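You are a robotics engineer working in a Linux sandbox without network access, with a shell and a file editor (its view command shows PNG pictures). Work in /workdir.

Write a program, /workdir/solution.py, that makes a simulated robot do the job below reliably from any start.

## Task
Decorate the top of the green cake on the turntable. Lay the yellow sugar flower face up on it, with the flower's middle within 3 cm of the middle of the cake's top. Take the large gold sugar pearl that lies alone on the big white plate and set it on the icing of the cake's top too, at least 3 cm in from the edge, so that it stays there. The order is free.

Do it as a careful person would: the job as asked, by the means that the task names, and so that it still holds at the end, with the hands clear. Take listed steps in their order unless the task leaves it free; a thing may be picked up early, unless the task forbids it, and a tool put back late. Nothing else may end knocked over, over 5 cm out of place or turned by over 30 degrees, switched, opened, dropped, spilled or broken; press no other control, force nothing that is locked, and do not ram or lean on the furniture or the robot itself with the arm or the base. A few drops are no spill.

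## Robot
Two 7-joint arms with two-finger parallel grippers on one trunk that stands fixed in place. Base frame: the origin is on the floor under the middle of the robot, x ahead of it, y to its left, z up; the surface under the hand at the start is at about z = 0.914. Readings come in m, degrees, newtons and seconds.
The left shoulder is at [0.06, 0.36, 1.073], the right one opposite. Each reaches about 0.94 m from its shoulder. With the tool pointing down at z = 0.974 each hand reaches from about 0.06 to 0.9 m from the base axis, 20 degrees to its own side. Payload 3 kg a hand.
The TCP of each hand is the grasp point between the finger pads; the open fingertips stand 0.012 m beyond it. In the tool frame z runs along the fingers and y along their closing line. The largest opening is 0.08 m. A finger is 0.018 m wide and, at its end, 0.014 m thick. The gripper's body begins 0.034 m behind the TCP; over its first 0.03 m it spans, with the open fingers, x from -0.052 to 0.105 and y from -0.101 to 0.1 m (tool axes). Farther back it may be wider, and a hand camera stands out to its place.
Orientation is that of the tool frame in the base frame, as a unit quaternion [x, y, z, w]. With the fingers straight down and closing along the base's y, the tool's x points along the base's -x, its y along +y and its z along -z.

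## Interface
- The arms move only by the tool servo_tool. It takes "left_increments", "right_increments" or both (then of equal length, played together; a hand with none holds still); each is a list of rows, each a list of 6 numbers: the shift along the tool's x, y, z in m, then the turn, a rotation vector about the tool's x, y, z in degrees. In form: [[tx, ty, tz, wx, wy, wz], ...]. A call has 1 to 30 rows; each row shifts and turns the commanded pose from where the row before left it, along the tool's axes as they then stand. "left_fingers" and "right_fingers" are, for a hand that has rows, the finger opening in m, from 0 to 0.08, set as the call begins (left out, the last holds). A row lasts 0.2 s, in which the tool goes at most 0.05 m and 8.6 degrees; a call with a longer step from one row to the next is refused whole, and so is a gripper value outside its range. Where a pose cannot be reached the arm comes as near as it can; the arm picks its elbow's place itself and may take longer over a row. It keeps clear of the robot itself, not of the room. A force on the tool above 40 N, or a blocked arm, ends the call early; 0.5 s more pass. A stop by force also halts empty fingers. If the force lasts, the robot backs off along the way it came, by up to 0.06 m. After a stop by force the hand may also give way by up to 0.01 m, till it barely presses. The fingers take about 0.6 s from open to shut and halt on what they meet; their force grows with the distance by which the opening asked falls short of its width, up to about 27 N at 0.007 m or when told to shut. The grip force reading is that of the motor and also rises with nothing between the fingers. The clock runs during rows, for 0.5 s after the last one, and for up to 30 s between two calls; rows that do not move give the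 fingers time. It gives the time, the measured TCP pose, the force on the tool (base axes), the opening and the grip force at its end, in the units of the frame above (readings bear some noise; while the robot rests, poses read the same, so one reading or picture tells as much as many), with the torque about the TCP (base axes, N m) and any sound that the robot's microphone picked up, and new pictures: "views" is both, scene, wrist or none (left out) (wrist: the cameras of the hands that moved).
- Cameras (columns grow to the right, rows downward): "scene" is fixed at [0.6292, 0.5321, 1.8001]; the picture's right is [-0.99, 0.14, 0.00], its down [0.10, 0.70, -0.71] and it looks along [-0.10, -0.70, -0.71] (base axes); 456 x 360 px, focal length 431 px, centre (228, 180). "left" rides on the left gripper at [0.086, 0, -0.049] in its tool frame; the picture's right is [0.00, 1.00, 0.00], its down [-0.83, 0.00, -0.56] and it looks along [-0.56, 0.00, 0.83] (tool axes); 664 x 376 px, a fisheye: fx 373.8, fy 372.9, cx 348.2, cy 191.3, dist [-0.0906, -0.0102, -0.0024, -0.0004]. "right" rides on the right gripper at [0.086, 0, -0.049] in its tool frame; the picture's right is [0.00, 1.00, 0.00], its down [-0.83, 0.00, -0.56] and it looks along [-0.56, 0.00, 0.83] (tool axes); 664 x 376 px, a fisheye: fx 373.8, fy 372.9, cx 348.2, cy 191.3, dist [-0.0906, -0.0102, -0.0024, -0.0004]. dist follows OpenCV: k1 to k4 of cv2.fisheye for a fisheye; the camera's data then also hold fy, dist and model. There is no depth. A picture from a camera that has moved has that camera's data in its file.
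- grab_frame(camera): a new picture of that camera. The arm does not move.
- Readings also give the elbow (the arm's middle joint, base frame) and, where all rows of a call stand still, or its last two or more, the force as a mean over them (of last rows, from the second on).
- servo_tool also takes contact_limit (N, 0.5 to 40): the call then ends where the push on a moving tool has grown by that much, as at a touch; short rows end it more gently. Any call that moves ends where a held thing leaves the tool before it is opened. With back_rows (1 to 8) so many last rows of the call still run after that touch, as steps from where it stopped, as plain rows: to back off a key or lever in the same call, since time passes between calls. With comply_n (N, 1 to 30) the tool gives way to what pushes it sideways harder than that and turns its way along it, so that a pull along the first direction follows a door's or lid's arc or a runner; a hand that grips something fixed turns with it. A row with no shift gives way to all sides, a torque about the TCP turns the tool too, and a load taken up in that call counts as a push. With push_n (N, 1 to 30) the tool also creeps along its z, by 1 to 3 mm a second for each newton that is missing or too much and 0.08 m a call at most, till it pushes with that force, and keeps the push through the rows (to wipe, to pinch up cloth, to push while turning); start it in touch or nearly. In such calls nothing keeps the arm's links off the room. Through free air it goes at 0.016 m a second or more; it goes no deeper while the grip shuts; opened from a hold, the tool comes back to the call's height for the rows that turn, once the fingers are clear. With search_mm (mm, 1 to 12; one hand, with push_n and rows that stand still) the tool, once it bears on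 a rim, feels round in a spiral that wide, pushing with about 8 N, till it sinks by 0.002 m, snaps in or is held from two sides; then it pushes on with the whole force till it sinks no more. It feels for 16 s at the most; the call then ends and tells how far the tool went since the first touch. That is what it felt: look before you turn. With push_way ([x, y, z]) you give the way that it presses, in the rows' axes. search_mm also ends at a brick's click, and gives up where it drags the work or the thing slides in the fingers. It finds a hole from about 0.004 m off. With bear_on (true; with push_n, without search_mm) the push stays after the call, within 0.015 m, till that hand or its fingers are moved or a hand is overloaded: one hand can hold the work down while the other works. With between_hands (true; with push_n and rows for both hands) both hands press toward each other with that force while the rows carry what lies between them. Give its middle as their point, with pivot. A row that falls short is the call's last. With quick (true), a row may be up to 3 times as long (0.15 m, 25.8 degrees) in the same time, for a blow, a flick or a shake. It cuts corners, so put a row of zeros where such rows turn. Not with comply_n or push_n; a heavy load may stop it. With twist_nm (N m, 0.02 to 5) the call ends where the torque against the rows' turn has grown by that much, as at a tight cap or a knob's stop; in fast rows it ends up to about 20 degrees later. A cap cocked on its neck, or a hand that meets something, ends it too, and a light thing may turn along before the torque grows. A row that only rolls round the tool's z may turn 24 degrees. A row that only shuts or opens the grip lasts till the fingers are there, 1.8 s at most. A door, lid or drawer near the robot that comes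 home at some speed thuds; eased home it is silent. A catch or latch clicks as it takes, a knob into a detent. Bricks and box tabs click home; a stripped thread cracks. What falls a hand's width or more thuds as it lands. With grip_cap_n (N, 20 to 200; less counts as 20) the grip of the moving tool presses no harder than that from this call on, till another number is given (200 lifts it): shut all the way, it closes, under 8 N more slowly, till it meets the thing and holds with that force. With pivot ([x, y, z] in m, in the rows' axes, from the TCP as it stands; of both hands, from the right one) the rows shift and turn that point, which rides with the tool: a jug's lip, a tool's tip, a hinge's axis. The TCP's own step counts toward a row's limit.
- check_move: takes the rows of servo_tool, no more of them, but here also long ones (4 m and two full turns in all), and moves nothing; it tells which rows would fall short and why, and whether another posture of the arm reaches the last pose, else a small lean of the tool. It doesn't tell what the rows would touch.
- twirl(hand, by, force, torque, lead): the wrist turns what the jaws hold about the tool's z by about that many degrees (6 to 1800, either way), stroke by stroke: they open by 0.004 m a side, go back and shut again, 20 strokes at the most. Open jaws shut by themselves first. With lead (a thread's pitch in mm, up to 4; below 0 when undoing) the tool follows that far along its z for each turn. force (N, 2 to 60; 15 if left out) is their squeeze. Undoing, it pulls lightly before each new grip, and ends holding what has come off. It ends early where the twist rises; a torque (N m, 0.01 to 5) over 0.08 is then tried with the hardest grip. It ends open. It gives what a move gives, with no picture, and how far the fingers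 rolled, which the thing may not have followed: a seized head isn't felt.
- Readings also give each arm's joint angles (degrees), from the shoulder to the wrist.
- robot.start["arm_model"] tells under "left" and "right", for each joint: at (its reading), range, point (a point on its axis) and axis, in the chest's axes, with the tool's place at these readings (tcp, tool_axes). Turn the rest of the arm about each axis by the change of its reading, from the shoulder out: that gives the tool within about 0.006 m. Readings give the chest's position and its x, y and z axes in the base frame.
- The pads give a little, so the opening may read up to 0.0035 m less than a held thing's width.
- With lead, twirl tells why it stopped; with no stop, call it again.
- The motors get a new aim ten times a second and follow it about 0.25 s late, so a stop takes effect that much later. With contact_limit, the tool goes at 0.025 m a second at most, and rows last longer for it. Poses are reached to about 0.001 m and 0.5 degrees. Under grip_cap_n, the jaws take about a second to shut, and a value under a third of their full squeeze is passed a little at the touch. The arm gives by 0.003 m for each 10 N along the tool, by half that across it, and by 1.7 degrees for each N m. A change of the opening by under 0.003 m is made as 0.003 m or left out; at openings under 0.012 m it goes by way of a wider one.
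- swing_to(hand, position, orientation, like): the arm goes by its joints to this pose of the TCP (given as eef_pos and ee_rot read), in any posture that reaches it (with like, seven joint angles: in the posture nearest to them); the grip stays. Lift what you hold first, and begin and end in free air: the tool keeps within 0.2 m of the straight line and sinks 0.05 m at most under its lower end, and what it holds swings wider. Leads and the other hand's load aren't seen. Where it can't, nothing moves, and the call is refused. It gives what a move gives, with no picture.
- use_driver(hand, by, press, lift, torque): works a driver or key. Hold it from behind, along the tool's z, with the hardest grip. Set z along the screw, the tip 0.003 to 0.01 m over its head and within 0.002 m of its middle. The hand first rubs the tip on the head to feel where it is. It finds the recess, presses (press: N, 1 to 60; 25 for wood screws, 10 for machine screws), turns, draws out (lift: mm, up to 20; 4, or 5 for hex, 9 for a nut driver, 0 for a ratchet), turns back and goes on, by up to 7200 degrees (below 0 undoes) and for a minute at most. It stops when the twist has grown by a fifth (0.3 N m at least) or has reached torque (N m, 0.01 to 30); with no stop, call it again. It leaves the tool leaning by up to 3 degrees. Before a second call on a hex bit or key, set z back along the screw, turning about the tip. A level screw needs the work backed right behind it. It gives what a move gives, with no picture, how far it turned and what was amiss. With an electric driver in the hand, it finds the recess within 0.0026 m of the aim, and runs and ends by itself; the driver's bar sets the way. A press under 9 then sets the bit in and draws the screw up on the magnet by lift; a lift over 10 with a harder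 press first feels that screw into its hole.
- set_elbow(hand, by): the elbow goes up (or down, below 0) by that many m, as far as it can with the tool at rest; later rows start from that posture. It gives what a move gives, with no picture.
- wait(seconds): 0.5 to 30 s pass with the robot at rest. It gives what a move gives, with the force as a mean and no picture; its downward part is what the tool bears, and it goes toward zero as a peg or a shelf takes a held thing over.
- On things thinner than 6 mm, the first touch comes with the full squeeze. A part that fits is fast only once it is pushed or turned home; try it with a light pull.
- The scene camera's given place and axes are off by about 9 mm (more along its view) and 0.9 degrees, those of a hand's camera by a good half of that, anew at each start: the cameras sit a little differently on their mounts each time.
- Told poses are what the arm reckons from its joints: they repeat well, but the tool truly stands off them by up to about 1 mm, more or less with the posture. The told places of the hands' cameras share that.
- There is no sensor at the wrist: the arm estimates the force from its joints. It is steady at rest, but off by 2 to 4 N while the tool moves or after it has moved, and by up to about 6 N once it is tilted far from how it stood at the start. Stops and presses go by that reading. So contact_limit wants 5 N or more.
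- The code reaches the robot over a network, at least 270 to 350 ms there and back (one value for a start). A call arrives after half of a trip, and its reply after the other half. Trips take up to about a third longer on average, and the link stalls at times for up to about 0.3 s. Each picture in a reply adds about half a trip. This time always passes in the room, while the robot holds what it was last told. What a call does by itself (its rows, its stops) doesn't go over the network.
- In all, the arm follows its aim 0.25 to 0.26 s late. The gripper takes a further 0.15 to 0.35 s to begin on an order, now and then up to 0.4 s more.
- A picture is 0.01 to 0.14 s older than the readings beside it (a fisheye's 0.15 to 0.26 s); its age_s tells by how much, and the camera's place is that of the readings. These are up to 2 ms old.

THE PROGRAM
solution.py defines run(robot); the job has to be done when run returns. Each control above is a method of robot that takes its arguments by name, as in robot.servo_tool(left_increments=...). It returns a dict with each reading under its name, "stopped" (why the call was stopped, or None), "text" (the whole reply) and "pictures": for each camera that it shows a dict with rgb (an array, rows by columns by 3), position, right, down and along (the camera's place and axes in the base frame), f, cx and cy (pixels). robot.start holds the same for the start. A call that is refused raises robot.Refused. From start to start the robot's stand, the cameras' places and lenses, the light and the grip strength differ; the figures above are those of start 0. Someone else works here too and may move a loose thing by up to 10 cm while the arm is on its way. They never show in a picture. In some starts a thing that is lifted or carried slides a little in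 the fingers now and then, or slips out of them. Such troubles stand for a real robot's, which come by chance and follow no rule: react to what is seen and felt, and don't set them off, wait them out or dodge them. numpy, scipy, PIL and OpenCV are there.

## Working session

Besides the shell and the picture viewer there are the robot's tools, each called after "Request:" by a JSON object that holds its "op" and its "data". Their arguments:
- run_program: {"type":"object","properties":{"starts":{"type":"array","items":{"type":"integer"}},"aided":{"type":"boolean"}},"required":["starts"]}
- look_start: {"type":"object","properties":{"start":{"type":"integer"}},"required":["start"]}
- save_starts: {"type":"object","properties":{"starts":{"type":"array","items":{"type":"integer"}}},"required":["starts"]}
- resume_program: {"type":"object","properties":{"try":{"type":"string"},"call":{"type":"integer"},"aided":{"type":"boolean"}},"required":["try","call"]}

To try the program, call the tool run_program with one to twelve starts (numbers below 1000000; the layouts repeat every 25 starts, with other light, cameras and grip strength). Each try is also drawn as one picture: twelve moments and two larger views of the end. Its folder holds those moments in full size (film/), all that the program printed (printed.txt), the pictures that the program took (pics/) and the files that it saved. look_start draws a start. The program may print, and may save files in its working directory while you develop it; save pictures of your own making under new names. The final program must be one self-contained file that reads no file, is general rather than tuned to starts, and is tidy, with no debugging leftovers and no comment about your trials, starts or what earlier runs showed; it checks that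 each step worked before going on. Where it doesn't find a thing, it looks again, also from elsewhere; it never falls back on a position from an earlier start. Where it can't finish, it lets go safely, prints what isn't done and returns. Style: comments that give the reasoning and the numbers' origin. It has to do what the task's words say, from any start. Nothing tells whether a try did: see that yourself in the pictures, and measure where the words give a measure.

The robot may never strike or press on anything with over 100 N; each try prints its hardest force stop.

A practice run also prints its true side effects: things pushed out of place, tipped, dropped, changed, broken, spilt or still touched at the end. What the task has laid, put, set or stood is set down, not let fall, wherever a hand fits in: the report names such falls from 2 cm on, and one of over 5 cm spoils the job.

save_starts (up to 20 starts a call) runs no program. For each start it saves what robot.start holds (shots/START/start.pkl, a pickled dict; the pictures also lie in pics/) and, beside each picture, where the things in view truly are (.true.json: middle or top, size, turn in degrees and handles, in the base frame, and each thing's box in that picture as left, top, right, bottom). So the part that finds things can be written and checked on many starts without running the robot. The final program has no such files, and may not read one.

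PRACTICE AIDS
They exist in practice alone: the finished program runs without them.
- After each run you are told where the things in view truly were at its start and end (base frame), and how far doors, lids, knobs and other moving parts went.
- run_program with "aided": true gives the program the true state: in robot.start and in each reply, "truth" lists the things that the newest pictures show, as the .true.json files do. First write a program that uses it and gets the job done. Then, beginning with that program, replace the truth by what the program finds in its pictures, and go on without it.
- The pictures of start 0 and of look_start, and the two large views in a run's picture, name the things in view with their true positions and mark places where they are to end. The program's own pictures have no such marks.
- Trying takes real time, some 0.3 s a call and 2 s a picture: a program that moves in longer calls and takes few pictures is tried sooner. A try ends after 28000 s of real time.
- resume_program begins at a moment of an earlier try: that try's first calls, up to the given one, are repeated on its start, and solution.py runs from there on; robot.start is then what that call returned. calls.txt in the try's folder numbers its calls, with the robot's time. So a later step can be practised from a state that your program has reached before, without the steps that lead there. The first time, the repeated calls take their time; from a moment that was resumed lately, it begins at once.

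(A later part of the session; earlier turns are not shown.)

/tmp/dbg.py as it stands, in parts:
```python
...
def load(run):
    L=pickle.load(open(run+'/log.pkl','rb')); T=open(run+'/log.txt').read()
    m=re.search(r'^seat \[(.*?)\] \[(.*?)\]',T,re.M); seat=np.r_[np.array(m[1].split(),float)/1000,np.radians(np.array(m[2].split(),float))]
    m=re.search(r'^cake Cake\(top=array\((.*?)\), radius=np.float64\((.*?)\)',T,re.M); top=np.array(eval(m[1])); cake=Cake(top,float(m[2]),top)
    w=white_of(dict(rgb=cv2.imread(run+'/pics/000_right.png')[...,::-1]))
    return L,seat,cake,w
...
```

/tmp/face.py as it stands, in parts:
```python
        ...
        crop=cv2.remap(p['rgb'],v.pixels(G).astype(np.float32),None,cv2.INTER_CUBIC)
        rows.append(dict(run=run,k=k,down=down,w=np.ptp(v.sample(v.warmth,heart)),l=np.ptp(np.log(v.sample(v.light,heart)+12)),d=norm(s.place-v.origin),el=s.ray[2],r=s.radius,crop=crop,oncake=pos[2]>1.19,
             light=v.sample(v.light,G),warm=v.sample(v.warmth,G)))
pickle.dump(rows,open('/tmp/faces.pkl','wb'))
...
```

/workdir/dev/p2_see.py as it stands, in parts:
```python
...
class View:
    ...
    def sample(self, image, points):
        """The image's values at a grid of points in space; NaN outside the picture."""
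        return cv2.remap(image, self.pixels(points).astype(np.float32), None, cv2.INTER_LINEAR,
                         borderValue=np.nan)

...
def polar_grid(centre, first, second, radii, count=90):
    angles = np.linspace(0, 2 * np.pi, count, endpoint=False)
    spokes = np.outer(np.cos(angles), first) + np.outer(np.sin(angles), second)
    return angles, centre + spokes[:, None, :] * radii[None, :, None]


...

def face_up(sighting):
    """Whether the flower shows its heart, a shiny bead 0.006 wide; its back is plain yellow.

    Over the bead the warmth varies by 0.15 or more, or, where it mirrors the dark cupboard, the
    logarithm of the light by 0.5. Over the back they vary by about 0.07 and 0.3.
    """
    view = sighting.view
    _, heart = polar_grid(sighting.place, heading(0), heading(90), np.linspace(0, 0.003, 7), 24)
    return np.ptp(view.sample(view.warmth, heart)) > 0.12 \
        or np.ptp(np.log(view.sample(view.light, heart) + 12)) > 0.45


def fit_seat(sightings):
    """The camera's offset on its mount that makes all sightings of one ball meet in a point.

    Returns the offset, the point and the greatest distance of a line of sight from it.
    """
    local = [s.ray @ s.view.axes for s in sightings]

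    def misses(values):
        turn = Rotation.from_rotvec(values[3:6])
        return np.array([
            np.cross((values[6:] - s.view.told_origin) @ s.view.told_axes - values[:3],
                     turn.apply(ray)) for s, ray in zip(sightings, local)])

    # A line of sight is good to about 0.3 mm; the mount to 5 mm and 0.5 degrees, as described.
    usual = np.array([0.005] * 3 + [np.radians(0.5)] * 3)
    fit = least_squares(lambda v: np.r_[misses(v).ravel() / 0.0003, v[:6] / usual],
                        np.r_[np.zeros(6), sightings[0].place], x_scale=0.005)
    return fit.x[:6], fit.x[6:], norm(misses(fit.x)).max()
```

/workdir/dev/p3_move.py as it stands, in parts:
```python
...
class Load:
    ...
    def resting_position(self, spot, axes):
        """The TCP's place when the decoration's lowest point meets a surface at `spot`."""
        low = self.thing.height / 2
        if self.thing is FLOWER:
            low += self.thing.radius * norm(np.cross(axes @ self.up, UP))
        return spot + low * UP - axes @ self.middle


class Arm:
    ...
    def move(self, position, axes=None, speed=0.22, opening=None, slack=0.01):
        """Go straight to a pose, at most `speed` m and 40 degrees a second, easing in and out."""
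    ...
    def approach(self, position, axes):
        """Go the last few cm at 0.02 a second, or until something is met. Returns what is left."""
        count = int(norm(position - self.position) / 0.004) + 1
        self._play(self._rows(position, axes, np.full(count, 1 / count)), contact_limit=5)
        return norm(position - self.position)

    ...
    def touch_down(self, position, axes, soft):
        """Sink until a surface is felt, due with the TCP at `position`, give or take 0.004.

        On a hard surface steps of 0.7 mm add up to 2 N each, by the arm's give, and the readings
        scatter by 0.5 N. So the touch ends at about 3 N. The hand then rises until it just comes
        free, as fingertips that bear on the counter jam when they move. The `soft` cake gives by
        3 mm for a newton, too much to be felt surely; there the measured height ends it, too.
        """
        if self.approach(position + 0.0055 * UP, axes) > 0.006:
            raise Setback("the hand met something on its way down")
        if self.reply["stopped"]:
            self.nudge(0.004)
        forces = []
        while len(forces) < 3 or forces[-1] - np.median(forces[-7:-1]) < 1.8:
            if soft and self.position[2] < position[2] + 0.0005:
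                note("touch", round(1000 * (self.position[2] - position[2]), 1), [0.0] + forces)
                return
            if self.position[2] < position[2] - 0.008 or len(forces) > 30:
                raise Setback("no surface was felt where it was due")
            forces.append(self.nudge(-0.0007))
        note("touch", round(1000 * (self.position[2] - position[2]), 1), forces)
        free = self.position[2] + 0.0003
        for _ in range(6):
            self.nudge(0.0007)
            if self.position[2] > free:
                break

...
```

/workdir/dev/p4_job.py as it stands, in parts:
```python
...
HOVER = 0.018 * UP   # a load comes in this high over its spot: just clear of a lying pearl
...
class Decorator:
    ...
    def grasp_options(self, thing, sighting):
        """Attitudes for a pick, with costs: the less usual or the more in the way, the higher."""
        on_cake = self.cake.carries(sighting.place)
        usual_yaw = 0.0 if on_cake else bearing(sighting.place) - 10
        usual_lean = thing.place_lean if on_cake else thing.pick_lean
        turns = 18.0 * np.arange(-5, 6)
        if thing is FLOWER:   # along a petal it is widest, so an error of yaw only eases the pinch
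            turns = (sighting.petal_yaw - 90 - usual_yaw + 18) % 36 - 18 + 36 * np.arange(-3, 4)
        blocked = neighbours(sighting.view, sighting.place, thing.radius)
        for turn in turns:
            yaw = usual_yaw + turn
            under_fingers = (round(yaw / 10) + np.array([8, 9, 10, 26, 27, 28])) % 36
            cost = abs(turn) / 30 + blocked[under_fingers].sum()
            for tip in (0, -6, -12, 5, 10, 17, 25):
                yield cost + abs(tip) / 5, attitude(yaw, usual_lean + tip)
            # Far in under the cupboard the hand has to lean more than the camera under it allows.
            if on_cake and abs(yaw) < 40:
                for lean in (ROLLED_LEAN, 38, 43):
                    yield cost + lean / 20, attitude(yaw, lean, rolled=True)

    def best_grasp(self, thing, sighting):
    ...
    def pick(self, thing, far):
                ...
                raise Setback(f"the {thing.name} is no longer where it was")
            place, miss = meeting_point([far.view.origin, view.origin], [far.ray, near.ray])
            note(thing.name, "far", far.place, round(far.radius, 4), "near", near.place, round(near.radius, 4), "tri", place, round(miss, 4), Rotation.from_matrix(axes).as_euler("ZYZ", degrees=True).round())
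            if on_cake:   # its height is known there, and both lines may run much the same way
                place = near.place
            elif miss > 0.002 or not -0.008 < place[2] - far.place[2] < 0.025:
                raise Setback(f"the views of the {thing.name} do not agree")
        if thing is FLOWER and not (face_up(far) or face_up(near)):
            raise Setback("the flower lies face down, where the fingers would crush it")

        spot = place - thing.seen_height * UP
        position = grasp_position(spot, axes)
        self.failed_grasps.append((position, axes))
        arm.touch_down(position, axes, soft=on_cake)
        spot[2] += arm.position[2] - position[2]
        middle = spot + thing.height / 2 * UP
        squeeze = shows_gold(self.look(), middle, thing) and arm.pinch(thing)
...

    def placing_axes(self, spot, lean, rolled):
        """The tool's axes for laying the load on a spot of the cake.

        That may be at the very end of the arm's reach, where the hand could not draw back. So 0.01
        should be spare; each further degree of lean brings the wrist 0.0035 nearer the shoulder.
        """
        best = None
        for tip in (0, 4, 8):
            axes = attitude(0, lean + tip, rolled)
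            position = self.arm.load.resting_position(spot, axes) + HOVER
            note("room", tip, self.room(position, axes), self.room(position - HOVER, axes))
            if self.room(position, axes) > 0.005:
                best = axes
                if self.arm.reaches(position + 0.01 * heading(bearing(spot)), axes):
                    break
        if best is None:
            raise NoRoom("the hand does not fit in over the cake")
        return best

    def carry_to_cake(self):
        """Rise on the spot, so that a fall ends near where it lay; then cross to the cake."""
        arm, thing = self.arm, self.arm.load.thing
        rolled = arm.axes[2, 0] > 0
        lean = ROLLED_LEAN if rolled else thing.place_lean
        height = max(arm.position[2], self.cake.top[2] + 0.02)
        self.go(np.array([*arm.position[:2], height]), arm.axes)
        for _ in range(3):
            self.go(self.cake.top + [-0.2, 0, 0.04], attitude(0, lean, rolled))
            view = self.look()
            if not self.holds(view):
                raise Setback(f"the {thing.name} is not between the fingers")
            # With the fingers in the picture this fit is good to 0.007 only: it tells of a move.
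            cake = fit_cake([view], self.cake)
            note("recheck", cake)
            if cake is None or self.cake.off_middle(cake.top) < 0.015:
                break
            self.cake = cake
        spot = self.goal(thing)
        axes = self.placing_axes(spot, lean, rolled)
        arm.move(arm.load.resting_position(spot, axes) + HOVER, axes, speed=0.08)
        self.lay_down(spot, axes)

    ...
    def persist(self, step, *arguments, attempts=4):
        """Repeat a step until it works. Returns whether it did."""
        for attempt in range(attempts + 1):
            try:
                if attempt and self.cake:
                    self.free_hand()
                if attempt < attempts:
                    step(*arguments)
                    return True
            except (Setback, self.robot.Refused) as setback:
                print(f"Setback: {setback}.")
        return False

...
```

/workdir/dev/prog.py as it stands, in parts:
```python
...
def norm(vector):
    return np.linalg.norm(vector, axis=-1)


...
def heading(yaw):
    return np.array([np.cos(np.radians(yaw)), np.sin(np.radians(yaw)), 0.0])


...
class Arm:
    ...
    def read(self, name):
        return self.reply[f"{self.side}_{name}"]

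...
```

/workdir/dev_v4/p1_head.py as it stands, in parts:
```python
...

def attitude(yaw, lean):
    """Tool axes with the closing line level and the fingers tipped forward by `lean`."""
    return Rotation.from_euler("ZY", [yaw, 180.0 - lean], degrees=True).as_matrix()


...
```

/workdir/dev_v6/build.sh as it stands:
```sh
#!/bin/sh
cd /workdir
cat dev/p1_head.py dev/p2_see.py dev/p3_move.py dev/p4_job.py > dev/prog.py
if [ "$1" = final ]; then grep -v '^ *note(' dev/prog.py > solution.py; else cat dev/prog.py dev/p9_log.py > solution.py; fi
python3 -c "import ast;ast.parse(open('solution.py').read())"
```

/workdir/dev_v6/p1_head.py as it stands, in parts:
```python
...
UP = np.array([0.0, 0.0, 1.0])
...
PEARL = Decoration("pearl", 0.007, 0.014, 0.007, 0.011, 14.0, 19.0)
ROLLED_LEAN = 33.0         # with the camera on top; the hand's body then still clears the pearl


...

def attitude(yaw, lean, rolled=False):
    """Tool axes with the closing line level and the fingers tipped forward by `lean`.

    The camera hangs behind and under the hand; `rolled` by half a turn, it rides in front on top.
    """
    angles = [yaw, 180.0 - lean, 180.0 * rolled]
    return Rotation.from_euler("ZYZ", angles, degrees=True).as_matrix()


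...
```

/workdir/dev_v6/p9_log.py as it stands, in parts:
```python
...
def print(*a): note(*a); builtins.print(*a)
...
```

View /tmp/a.png

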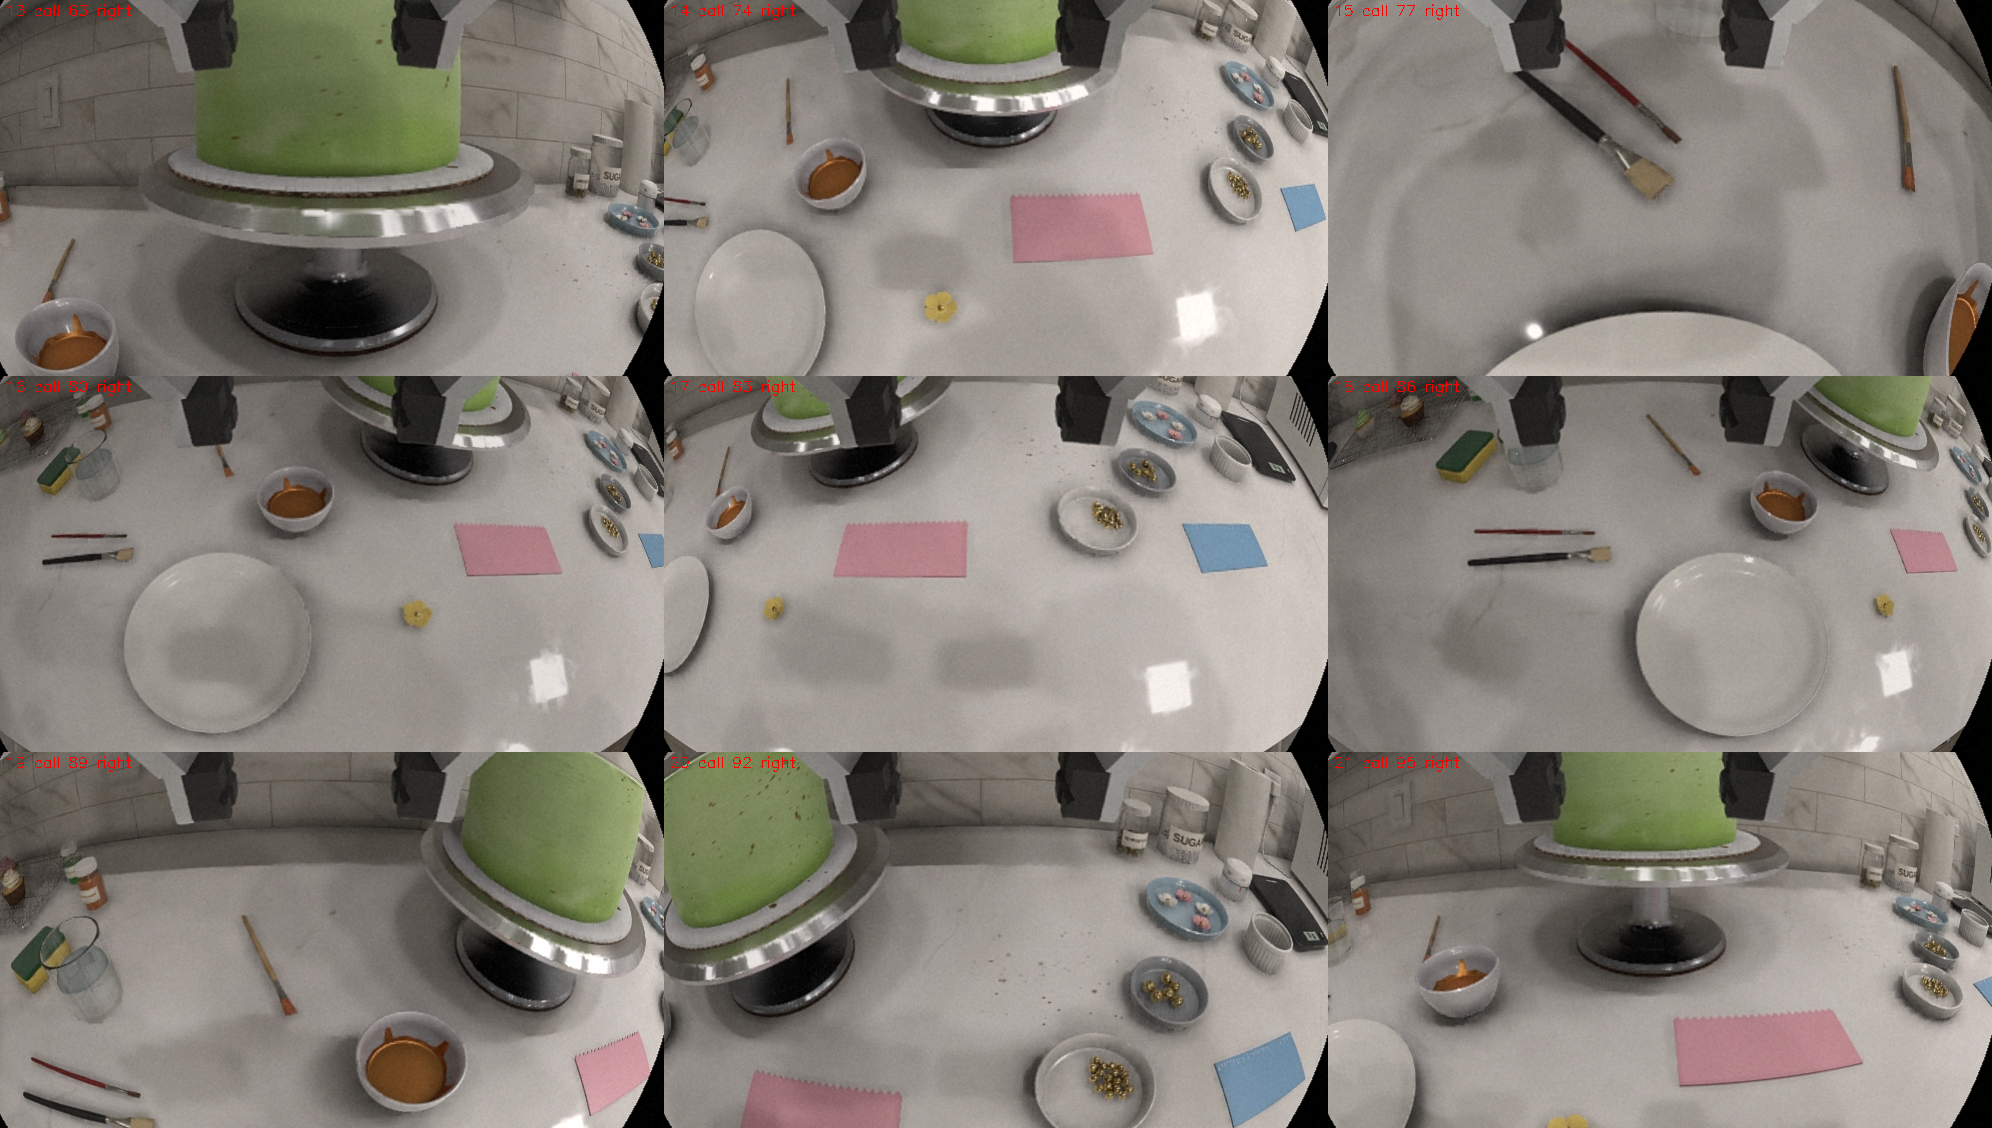

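View /tmp/b.png

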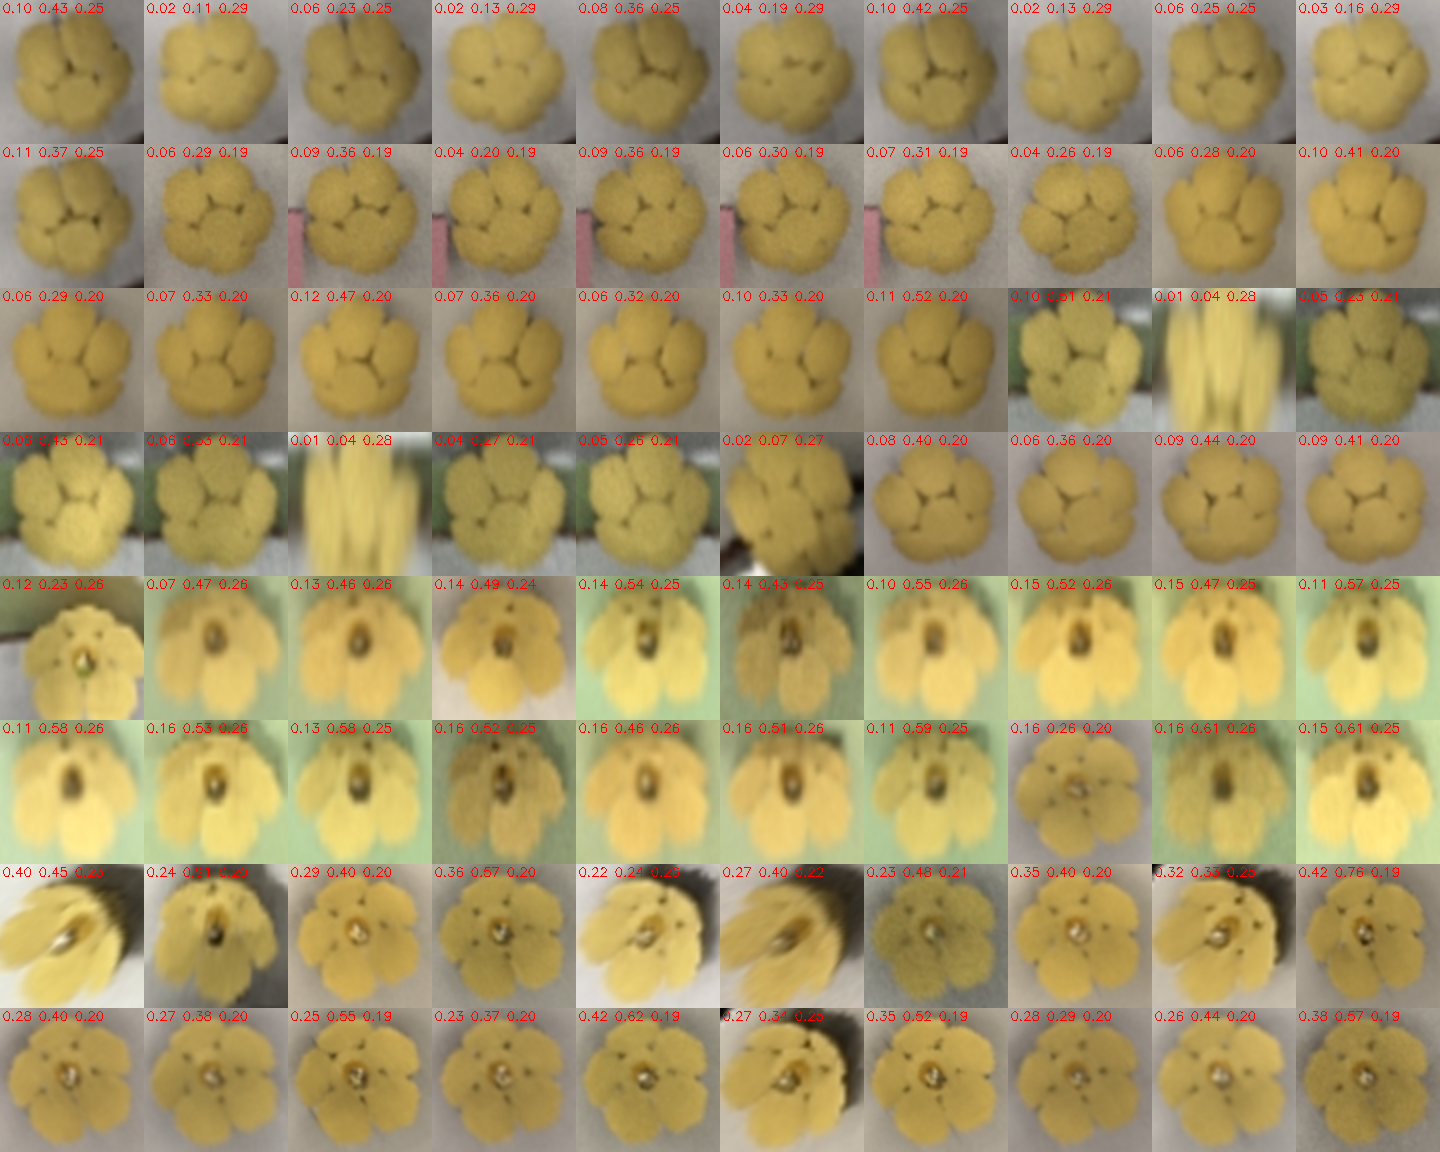

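```bash
cd /workdir; sed -i 's/light=v.sample(v.light,G),warm=v.sample(v.warmth,G)/light=v.sample(v.light,G),warm=v.sample(v.warmth,G),green=v.sample(v.greenness,G)/' /tmp/face.py; python3 /tmp/face.py >/dev/null; cat > /tmp/face3.py <<'E'
import pickle,numpy as np
from scipy import ndimage
R=pickle.load(open('/tmp/faces.pkl','rb')); g=np.linspace(-0.018,0.018,72); rr=np.hypot(*np.meshgrid(g,g))
R=[r for r in R if r['el']<-0.3]
def rep(name,f):
    v=np.array([f(r) for r in R]); d=np.array([r['down'] for r in R])==1; c=np.array([r['oncake'] for r in R])
    print('%-28s'%name,'down',np.percentile(v[d],[50,90,100]).round(3),'up',np.percentile(v[~d&~c],[0,1,10,50]).round(3),'cake',np.percentile(v[~d&c],[0,1,10,50]).round(3),'ratio %.2f'%(v[~d].min()/v[d].max()))
for rad in (0.003,0.004,0.005):
  m=rr<rad
  rep(f'std warm {rad}',lambda r:np.nanstd(r['warm'][m]))
  rep(f'std light {rad}',lambda r:np.nanstd(np.log(r['light'][m]+12)))
  rep(f'std green {rad}',lambda r:np.nanstd(r['green'][m]))
  rep(f'iqr warm {rad}',lambda r:np.subtract(*np.nanpercentile(r['warm'][m],[90,10])))
  rep(f'iqr light {rad}',lambda r:np.subtract(*np.nanpercentile(np.log(r['light'][m]+12),[90,10])))
  ring=(rr>0.005)&(rr<0.01)
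  rep(f'redder {rad}',lambda r:np.nanmedian(r['green'][ring])-np.nanpercentile(r['green'][m],10))
  for a,b in ((0.3,0),(0.3,1),(0.2,2)):
    rep(f'mix {rad} {a} {b}',lambda r:np.sqrt(np.nanvar(r['warm'][m])+a*a*np.nanvar(np.log(r['light'][m]+12))+b*b*np.nanvar(r['green'][m])))
    def dist(r):
        ch=[r['warm'],a*np.log(r['light']+12),b*r['green']]
        return np.nanpercentile(np.sqrt(sum((c[m]-np.nanmedian(c[ring]))**2 for c in ch)),70)
    rep(f'dist70 {rad} {a} {b}',dist)
E
python3 /tmp/face3.py
```

```text
std warm 0.003               down [0.014 0.023 0.028] up [0.027 0.038 0.048 0.064] cake [0.014 0.018 0.027 0.04 ] ratio 0.50
std light 0.003              down [0.074 0.108 0.14 ] up [0.036 0.05  0.065 0.1  ] cake [0.071 0.081 0.111 0.144] ratio 0.25
std green 0.003              down [0.01  0.014 0.016] up [0.014 0.018 0.022 0.029] cake [0.012 0.012 0.017 0.024] ratio 0.73
iqr warm 0.003               down [0.036 0.057 0.072] up [0.069 0.095 0.126 0.171] cake [0.032 0.047 0.069 0.108] ratio 0.45
iqr light 0.003              down [0.172 0.291 0.37 ] up [0.098 0.131 0.174 0.263] cake [0.176 0.193 0.303 0.394] ratio 0.26
redder 0.003                 down [0.019 0.033 0.051] up [-0.018  0.002  0.034  0.059] cake [0.006 0.011 0.032 0.064] ratio -0.36
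mix 0.003 0.3 0              down [0.027 0.039 0.05 ] up [0.04  0.046 0.054 0.072] cake [0.042 0.043 0.05  0.064] ratio 0.79
dist70 0.003 0.3 0           down [0.023 0.056 0.067] up [0.054 0.077 0.087 0.108] cake [0.079 0.085 0.101 0.158] ratio 0.80
mix 0.003 0.3 1              down [0.028 0.041 0.053] up [0.045 0.051 0.06  0.078] cake [0.044 0.046 0.054 0.069] ratio 0.84
dist70 0.003 0.3 1           down [0.025 0.058 0.069] up [0.064 0.084 0.095 0.115] cake [0.082 0.088 0.104 0.159] ratio 0.93
mix 0.003 0.2 2              down [0.029 0.04  0.05 ] up [0.053 0.06  0.072 0.091] cake [0.041 0.047 0.057 0.073] ratio 0.81
dist70 0.003 0.2 2           down [0.027 0.053 0.072] up [0.081 0.088 0.099 0.124] cake [0.08  0.084 0.106 0.14 ] ratio 1.12
std warm 0.004               down [0.014 0.021 0.024] up [0.036 0.043 0.054 0.067] cake [0.02  0.027 0.036 0.048] ratio 0.84
std light 0.004              down [0.077 0.107 0.131] up [0.054 0.064 0.077 0.103] cake [0.082 0.097 0.121 0.178] ratio 0.41
std green 0.004              down [0.01  0.013 0.016] up [0.019 0.021 0.028 0.034] cake [0.013 0.016 0.02  0.03 ] ratio 0.83
iqr warm 0.004               down [0.035 0.053 0.063] up [0.09  0.107 0.143 0.18 ] cake [0.053 0.069 0.092 0.127] ratio 0.84
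iqr light 0.004              down [0.19  0.28  0.337] up [0.145 0.168 0.2   0.266] cake [0.218 0.223 0.304 0.485] ratio 0.43
redder 0.004                 down [0.019 0.028 0.043] up [0.013 0.026 0.055 0.08 ] cake [0.018 0.019 0.04  0.076] ratio 0.30
mix 0.004 0.3 0              down [0.027 0.038 0.046] up [0.04  0.052 0.061 0.075] cake [0.052 0.052 0.063 0.073] ratio 0.86
dist70 0.004 0.3 0           down [0.024 0.044 0.053] up [0.048 0.068 0.081 0.098] cake [0.076 0.076 0.09  0.139] ratio 0.89
mix 0.004 0.3 1              down [0.03  0.04  0.048] up [0.044 0.058 0.068 0.082] cake [0.056 0.059 0.067 0.08 ] ratio 0.92
dist70 0.004 0.3 1           down [0.025 0.046 0.056] up [0.054 0.082 0.092 0.108] cake [0.082 0.083 0.098 0.145] ratio 0.97
mix 0.004 0.2 2              down [0.029 0.038 0.046] up [0.055 0.068 0.082 0.099] cake [0.055 0.06  0.068 0.088] ratio 1.20
dist70 0.004 0.2 2           down [0.027 0.042 0.059] up [0.07  0.086 0.098 0.121] cake [0.084 0.086 0.096 0.13 ] ratio 1.20
std warm 0.005               down [0.014 0.02  0.022] up [0.036 0.045 0.052 0.065] cake [0.028 0.033 0.043 0.057] ratio 1.28
std light 0.005              down [0.076 0.101 0.116] up [0.062 0.066 0.079 0.103] cake [0.091 0.094 0.117 0.196] ratio 0.54
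std green 0.005              down [0.01  0.012 0.016] up [0.02  0.023 0.028 0.035] cake [0.02  0.021 0.026 0.036] ratio 1.28
iqr warm 0.005               down [0.033 0.045 0.051] up [0.089 0.106 0.133 0.163] cake [0.072 0.074 0.107 0.142] ratio 1.42
iqr light 0.005              down [0.18  0.252 0.273] up [0.141 0.163 0.198 0.265] cake [0.218 0.229 0.312 0.529] ratio 0.52
redder 0.005                 down [0.018 0.023 0.036] up [0.035 0.046 0.063 0.083] cake [0.036 0.041 0.055 0.085] ratio 1.00
mix 0.005 0.3 0              down [0.027 0.036 0.04 ] up [0.042 0.052 0.06  0.072] cake [0.059 0.059 0.07  0.081] ratio 1.04
dist70 0.005 0.3 0           down [0.023 0.034 0.043] up [0.048 0.06  0.071 0.087] cake [0.071 0.072 0.085 0.128] ratio 1.12
mix 0.005 0.3 1              down [0.029 0.038 0.042] up [0.047 0.058 0.067 0.081] cake [0.064 0.064 0.076 0.089] ratio 1.11
dist70 0.005 0.3 1           down [0.025 0.036 0.044] up [0.052 0.072 0.083 0.098] cake [0.075 0.077 0.096 0.133] ratio 1.19
mix 0.005 0.2 2              down [0.029 0.036 0.04 ] up [0.058 0.07  0.082 0.099] cake [0.067 0.067 0.082 0.099] ratio 1.46
dist70 0.005 0.2 2           down [0.024 0.034 0.041] up [0.063 0.082 0.092 0.11 ] cake [0.082 0.082 0.092 0.12 ] ratio 1.51
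```

```bash
cd /workdir; python3 - <<'E'
p='dev/p2_see.py'; s=open(p).read()
old=s[s.index("def face_up(sighting):"):s.index("def fit_seat")]
new='''def face_up(sighting):
    """Whether the flower shows its heart, a shiny bead 0.006 wide; its back is plain yellow.

    The three measures are weighted so that they vary about equally over the back. Round the
    middle they then spread by 0.04 at most on the back, and by 0.06 to 0.12 over the bead.
    """
    view = sighting.view
    radii = 0.005 * np.sqrt(np.linspace(0.05, 0.95, 10))   # rings of equal area
    _, heart = polar_grid(sighting.place, heading(0), heading(90), radii, 24)
    measures = (view.warmth, 2 * view.greenness, 0.2 * np.log(view.light + 12))
    return norm([view.sample(image, heart).std() for image in measures]) > 0.047


'''
s=s.replace(old,new); open(p,'w').write(s)
p='dev/p4_job.py'; s=open(p).read()
s=s.replace("the flower lies face down, where the fingers would crush it","the flower lies face down, with its rim too low to be pinched"); open(p,'w').write(s)
E
sed -i 's/rows.append(dict(run=run,/rows.append(dict(up=face_up(s),run=run,/; s/sum(r\[.w.\]>0.12 or r\[.l.\]>0.45 for r in R)/sum(r["up"] for r in R)/' /tmp/face.py; python3 /tmp/face.py | grep test
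grep -B9 -A4 "touch 5.8" runs/031_start10/log.txt | cut -c1-120
python3 - <<'E'
import glob,re,numpy as np,collections
D=collections.defaultdict(list)
for r in sorted(glob.glob('/workdir/runs/028_*/log.txt')+glob.glob('/workdir/runs/03[0-3]_*/log.txt')):
    L=open(r).read().split('\n'); th=None
    for i,l in enumerate(L):
        if l.startswith('pinch'): th=l.split()[1]
        if l.startswith('touch'):
            p=eval(re.search(r'(\[.*?\])',L[i-1])[1]); w=float(re.search(r'w=(\S+)',L[i-1])[1]); F=eval(l[l.index('['):]); 
            if F[0]==0.0 and float(l.split()[1])<0.6 and p[2]>1.19: F=F[1:]
            kind=('cake' if p[2]>1.19 else 'low')+('-pearl' if w<0.015 or (0.033<w<0.036) else '-flower')+('-held' if w<0.033 else '-open')
            D[kind].append((float(l.split()[1]),len(F),F[-1]-min(F),p[2]))
for k,v in D.items():
    v=np.array(v); print(k,len(v)); 
    for n,c in zip(('h','n','dF','z'),v.T): print('    ',n,np.percentile(c,[0,10,50,90,100]).round(4))
E
```

```text
0 493 up by test 493
1 47 up by test 0
   pic 12 right
   TRUTH large gold pearl ([0.635, -0.198, 1.223], -123.0, 5)
recheck Cake(top=array([ 0.8314, -0.1964,  1.1958]), radius=np.float64(0.10174582421826776), home=array([ 0.8361, -0.196
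room 0 0.026278274547820484 0.015621587617785648
   .53 r t=67.3 [0.7975, -0.1559, 1.2274] F=[1.2, -0.9, -0.5] w=0.013 g=7.2   [20 32 -5 57 -3 74 16]
   .54 r t=68.9 [0.7974, -0.1571, 1.2165] F=[0.8, -1.0, 1.2] w=0.013 g=7.7   
   .55 r t=70.2 [0.7971, -0.157, 1.2155] F=[0.6, -1.4, 1.7] w=0.013 g=7.2   
   .56 r t=71.4 [0.797, -0.1571, 1.2155] F=[0.7, -1.5, 3.5] w=0.013 g=7.1   
   .57 r t=72.6 [0.7966, -0.1572, 1.2154] F=[0.3, -1.5, 5.1] w=0.013 g=7.1   
touch 5.8 [1.7, 3.5, 5.1]
   .58 r t=73.8 [0.7973, -0.1568, 1.2154] F=[0.0, -1.3, 3.3] w=0.013 g=7.2   
   .59 r t=75.1 [0.7973, -0.1568, 1.2153] F=[0.2, -1.5, 1.4] w=0.013 g=7.2   
   .60 r t=76.3 [0.7972, -0.1567, 1.2157] F=[0.1, -1.1, 1.8] w=0.013 g=7.3   
   .61 r t=77.5 [0.7971, -0.1567, 1.2167] F=[0.8, -1.2, 0.6] w=0.013 g=7.3   
low-pearl-open 55
     h [-0.9  -0.12  0.6   1.4   2.2 ]
     n [ 5.  7.  8. 10. 11.]
     dF [1.9  2.3  2.8  4.02 5.9 ]
     z [0.928  0.9283 0.9342 0.9354 1.0617]
cake-pearl-held 28
     h [0.1  0.4  2.   4.39 5.8 ]
     n [ 3.   3.   6.   8.3 10. ]
     dF [0.5  1.32 2.5  3.9  4.6 ]
     z [1.2106 1.211  1.2124 1.2147 1.2158]
low-flower-open 55
     h [-1.5   0.04  1.2   4.12  4.7 ]
     n [ 3.  3.  7. 10. 11.]
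     dF [2.1  2.34 2.9  3.82 6.2 ]
     z [0.9278 0.9283 0.9288 0.9309 1.0616]
cake-flower-held 33
     h [-0.5  -0.1   0.3   1.26  3.8 ]
     n [ 4.  7.  8.  9. 10.]
     dF [0.   0.52 1.5  3.24 4.1 ]
     z [1.2102 1.2112 1.2124 1.2144 1.218 ]
cake-flower-open 5
     h [0.8  1.08 1.7  2.22 2.5 ]
     n [7. 7. 7. 7. 7.]
     dF [2.1  2.18 3.2  3.52 3.6 ]
     z [1.2117 1.2118 1.212  1.2124 1.2124]
cake-pearl-open 1
     h [-0. -0. -0. -0. -0.]
     n [7. 7. 7. 7. 7.]
     dF [0.5 0.5 0.5 0.5 0.5]
     z [1.2135 1.2135 1.2135 1.2135 1.2135]
```

```bash
cd /workdir; python3 - <<'E'
def sub(p,*pairs):
    s=open(p).read()
    for a,b in pairs:
        assert s.count(a)==1,(p,a,s.count(a))
        s=s.replace(a,b)
    open(p,'w').write(s)
sub('dev/p1_head.py',
("ROLLED_LEAN = 33.0         # with the camera on top; the hand's body then still clears the pearl\n",""),
('''def attitude(yaw, lean, rolled=False):
    """Tool axes with the closing line level and the fingers tipped forward by `lean`.

    The camera hangs behind and under the hand; `rolled` by half a turn, it rides in front on top.
    """
    angles = [yaw, 180.0 - lean, 180.0 * rolled]
    return Rotation.from_euler("ZYZ", angles, degrees=True).as_matrix()
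''','''def attitude(yaw, lean):
    """Tool axes with a level closing line, the fingers tipped forward and the camera behind."""
    return Rotation.from_euler("ZY", [yaw, 180.0 - lean], degrees=True).as_matrix()
'''))
sub('dev/p3_move.py',
('''        """Sink until a surface is felt, due with the TCP at `position`, give or take 0.004.

        On a hard surface steps of 0.7 mm add up to 2 N each, by the arm's give, and the readings
        scatter by 0.5 N. So the touch ends at about 3 N. The hand then rises until it just comes
        free, as fingertips that bear on the counter jam when they move. The `soft` cake gives by
        3 mm for a newton, too much to be felt surely; there the measured height ends it, too.
        """
        if self.approach(position + 0.0055 * UP, axes) > 0.006:
''','''        """Sink until a surface is felt, due with the TCP at `position`.

        Steps of 0.7 mm add up to 2 N each, by the arm's give, and the readings scatter by 0.5 N.
        So the touch ends at about 3 N, well under the 7 N that dent a cake. The hand then rises
        until it just comes free, as fingertips that bear on the counter jam when they move. The
        `soft` icing may give way under the flower unfelt; there the measured height ends it, too.
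        """
        doubt = 0.008 if soft else 0.0055   # on the cake, the errors of grip and height add up
        if self.approach(position + doubt * UP, axes) > 0.006:
'''),("len(forces) > 30","len(forces) > 35"))
sub('dev/p4_job.py',
('''            # Far in under the cupboard the hand has to lean more than the camera under it allows.
            if on_cake and abs(yaw) < 40:
                for lean in (ROLLED_LEAN, 38, 43):
                    yield cost + lean / 20, attitude(yaw, lean, rolled=True)
''',''),
("def placing_axes(self, spot, lean, rolled):","def placing_axes(self, spot):"),
('''        best = None
        for tip in (0, 4, 8):
            axes = attitude(0, lean + tip, rolled)
            position = self.arm.load.resting_position(spot, axes) + HOVER
''','''        load, best = self.arm.load, None
        for tip in (0, 4, 8):
            axes = attitude(0, load.thing.place_lean + tip)
            position = load.resting_position(spot, axes) + HOVER
'''),
('''        """Rise on the spot, so that a fall ends near where it lay; then cross to the cake."""
''','''        """Lift the load, check it and the cake from in front, then go in under the cupboard."""
'''),
('''        rolled = arm.axes[2, 0] > 0
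        lean = ROLLED_LEAN if rolled else thing.place_lean
''',''),
("attitude(0, lean, rolled))","attitude(0, thing.place_lean))"),
("self.placing_axes(spot, lean, rolled)","self.placing_axes(spot)"),
("except (Setback, self.robot.Refused) as setback:","except (Setback, self.robot.Refused, np.linalg.LinAlgError) as setback:"))
E
sh dev/build.sh final; awk 'length>100' solution.py; grep -n -i "rolled\|note" solution.py; python3 - <<'E'
import ast,re,sys
src=open('/workdir/solution.py').read(); t=ast.parse(src)
names=[n.name for n in ast.walk(t) if isinstance(n,(ast.FunctionDef,ast.ClassDef))]+re.findall(r'^([A-Z_]+) =',src,re.M)
print([n for n in names if len(re.findall(r'\b'+n+r'\b',src))<2])
sys.path.insert(0,'/workdir'); import solution as s, final_v1 as f, numpy as np
print(np.abs(s.attitude(23,17)-f.attitude(23,17)).max())
E
cp solution.py final_v2.py
```

```text
[]
0.0
```

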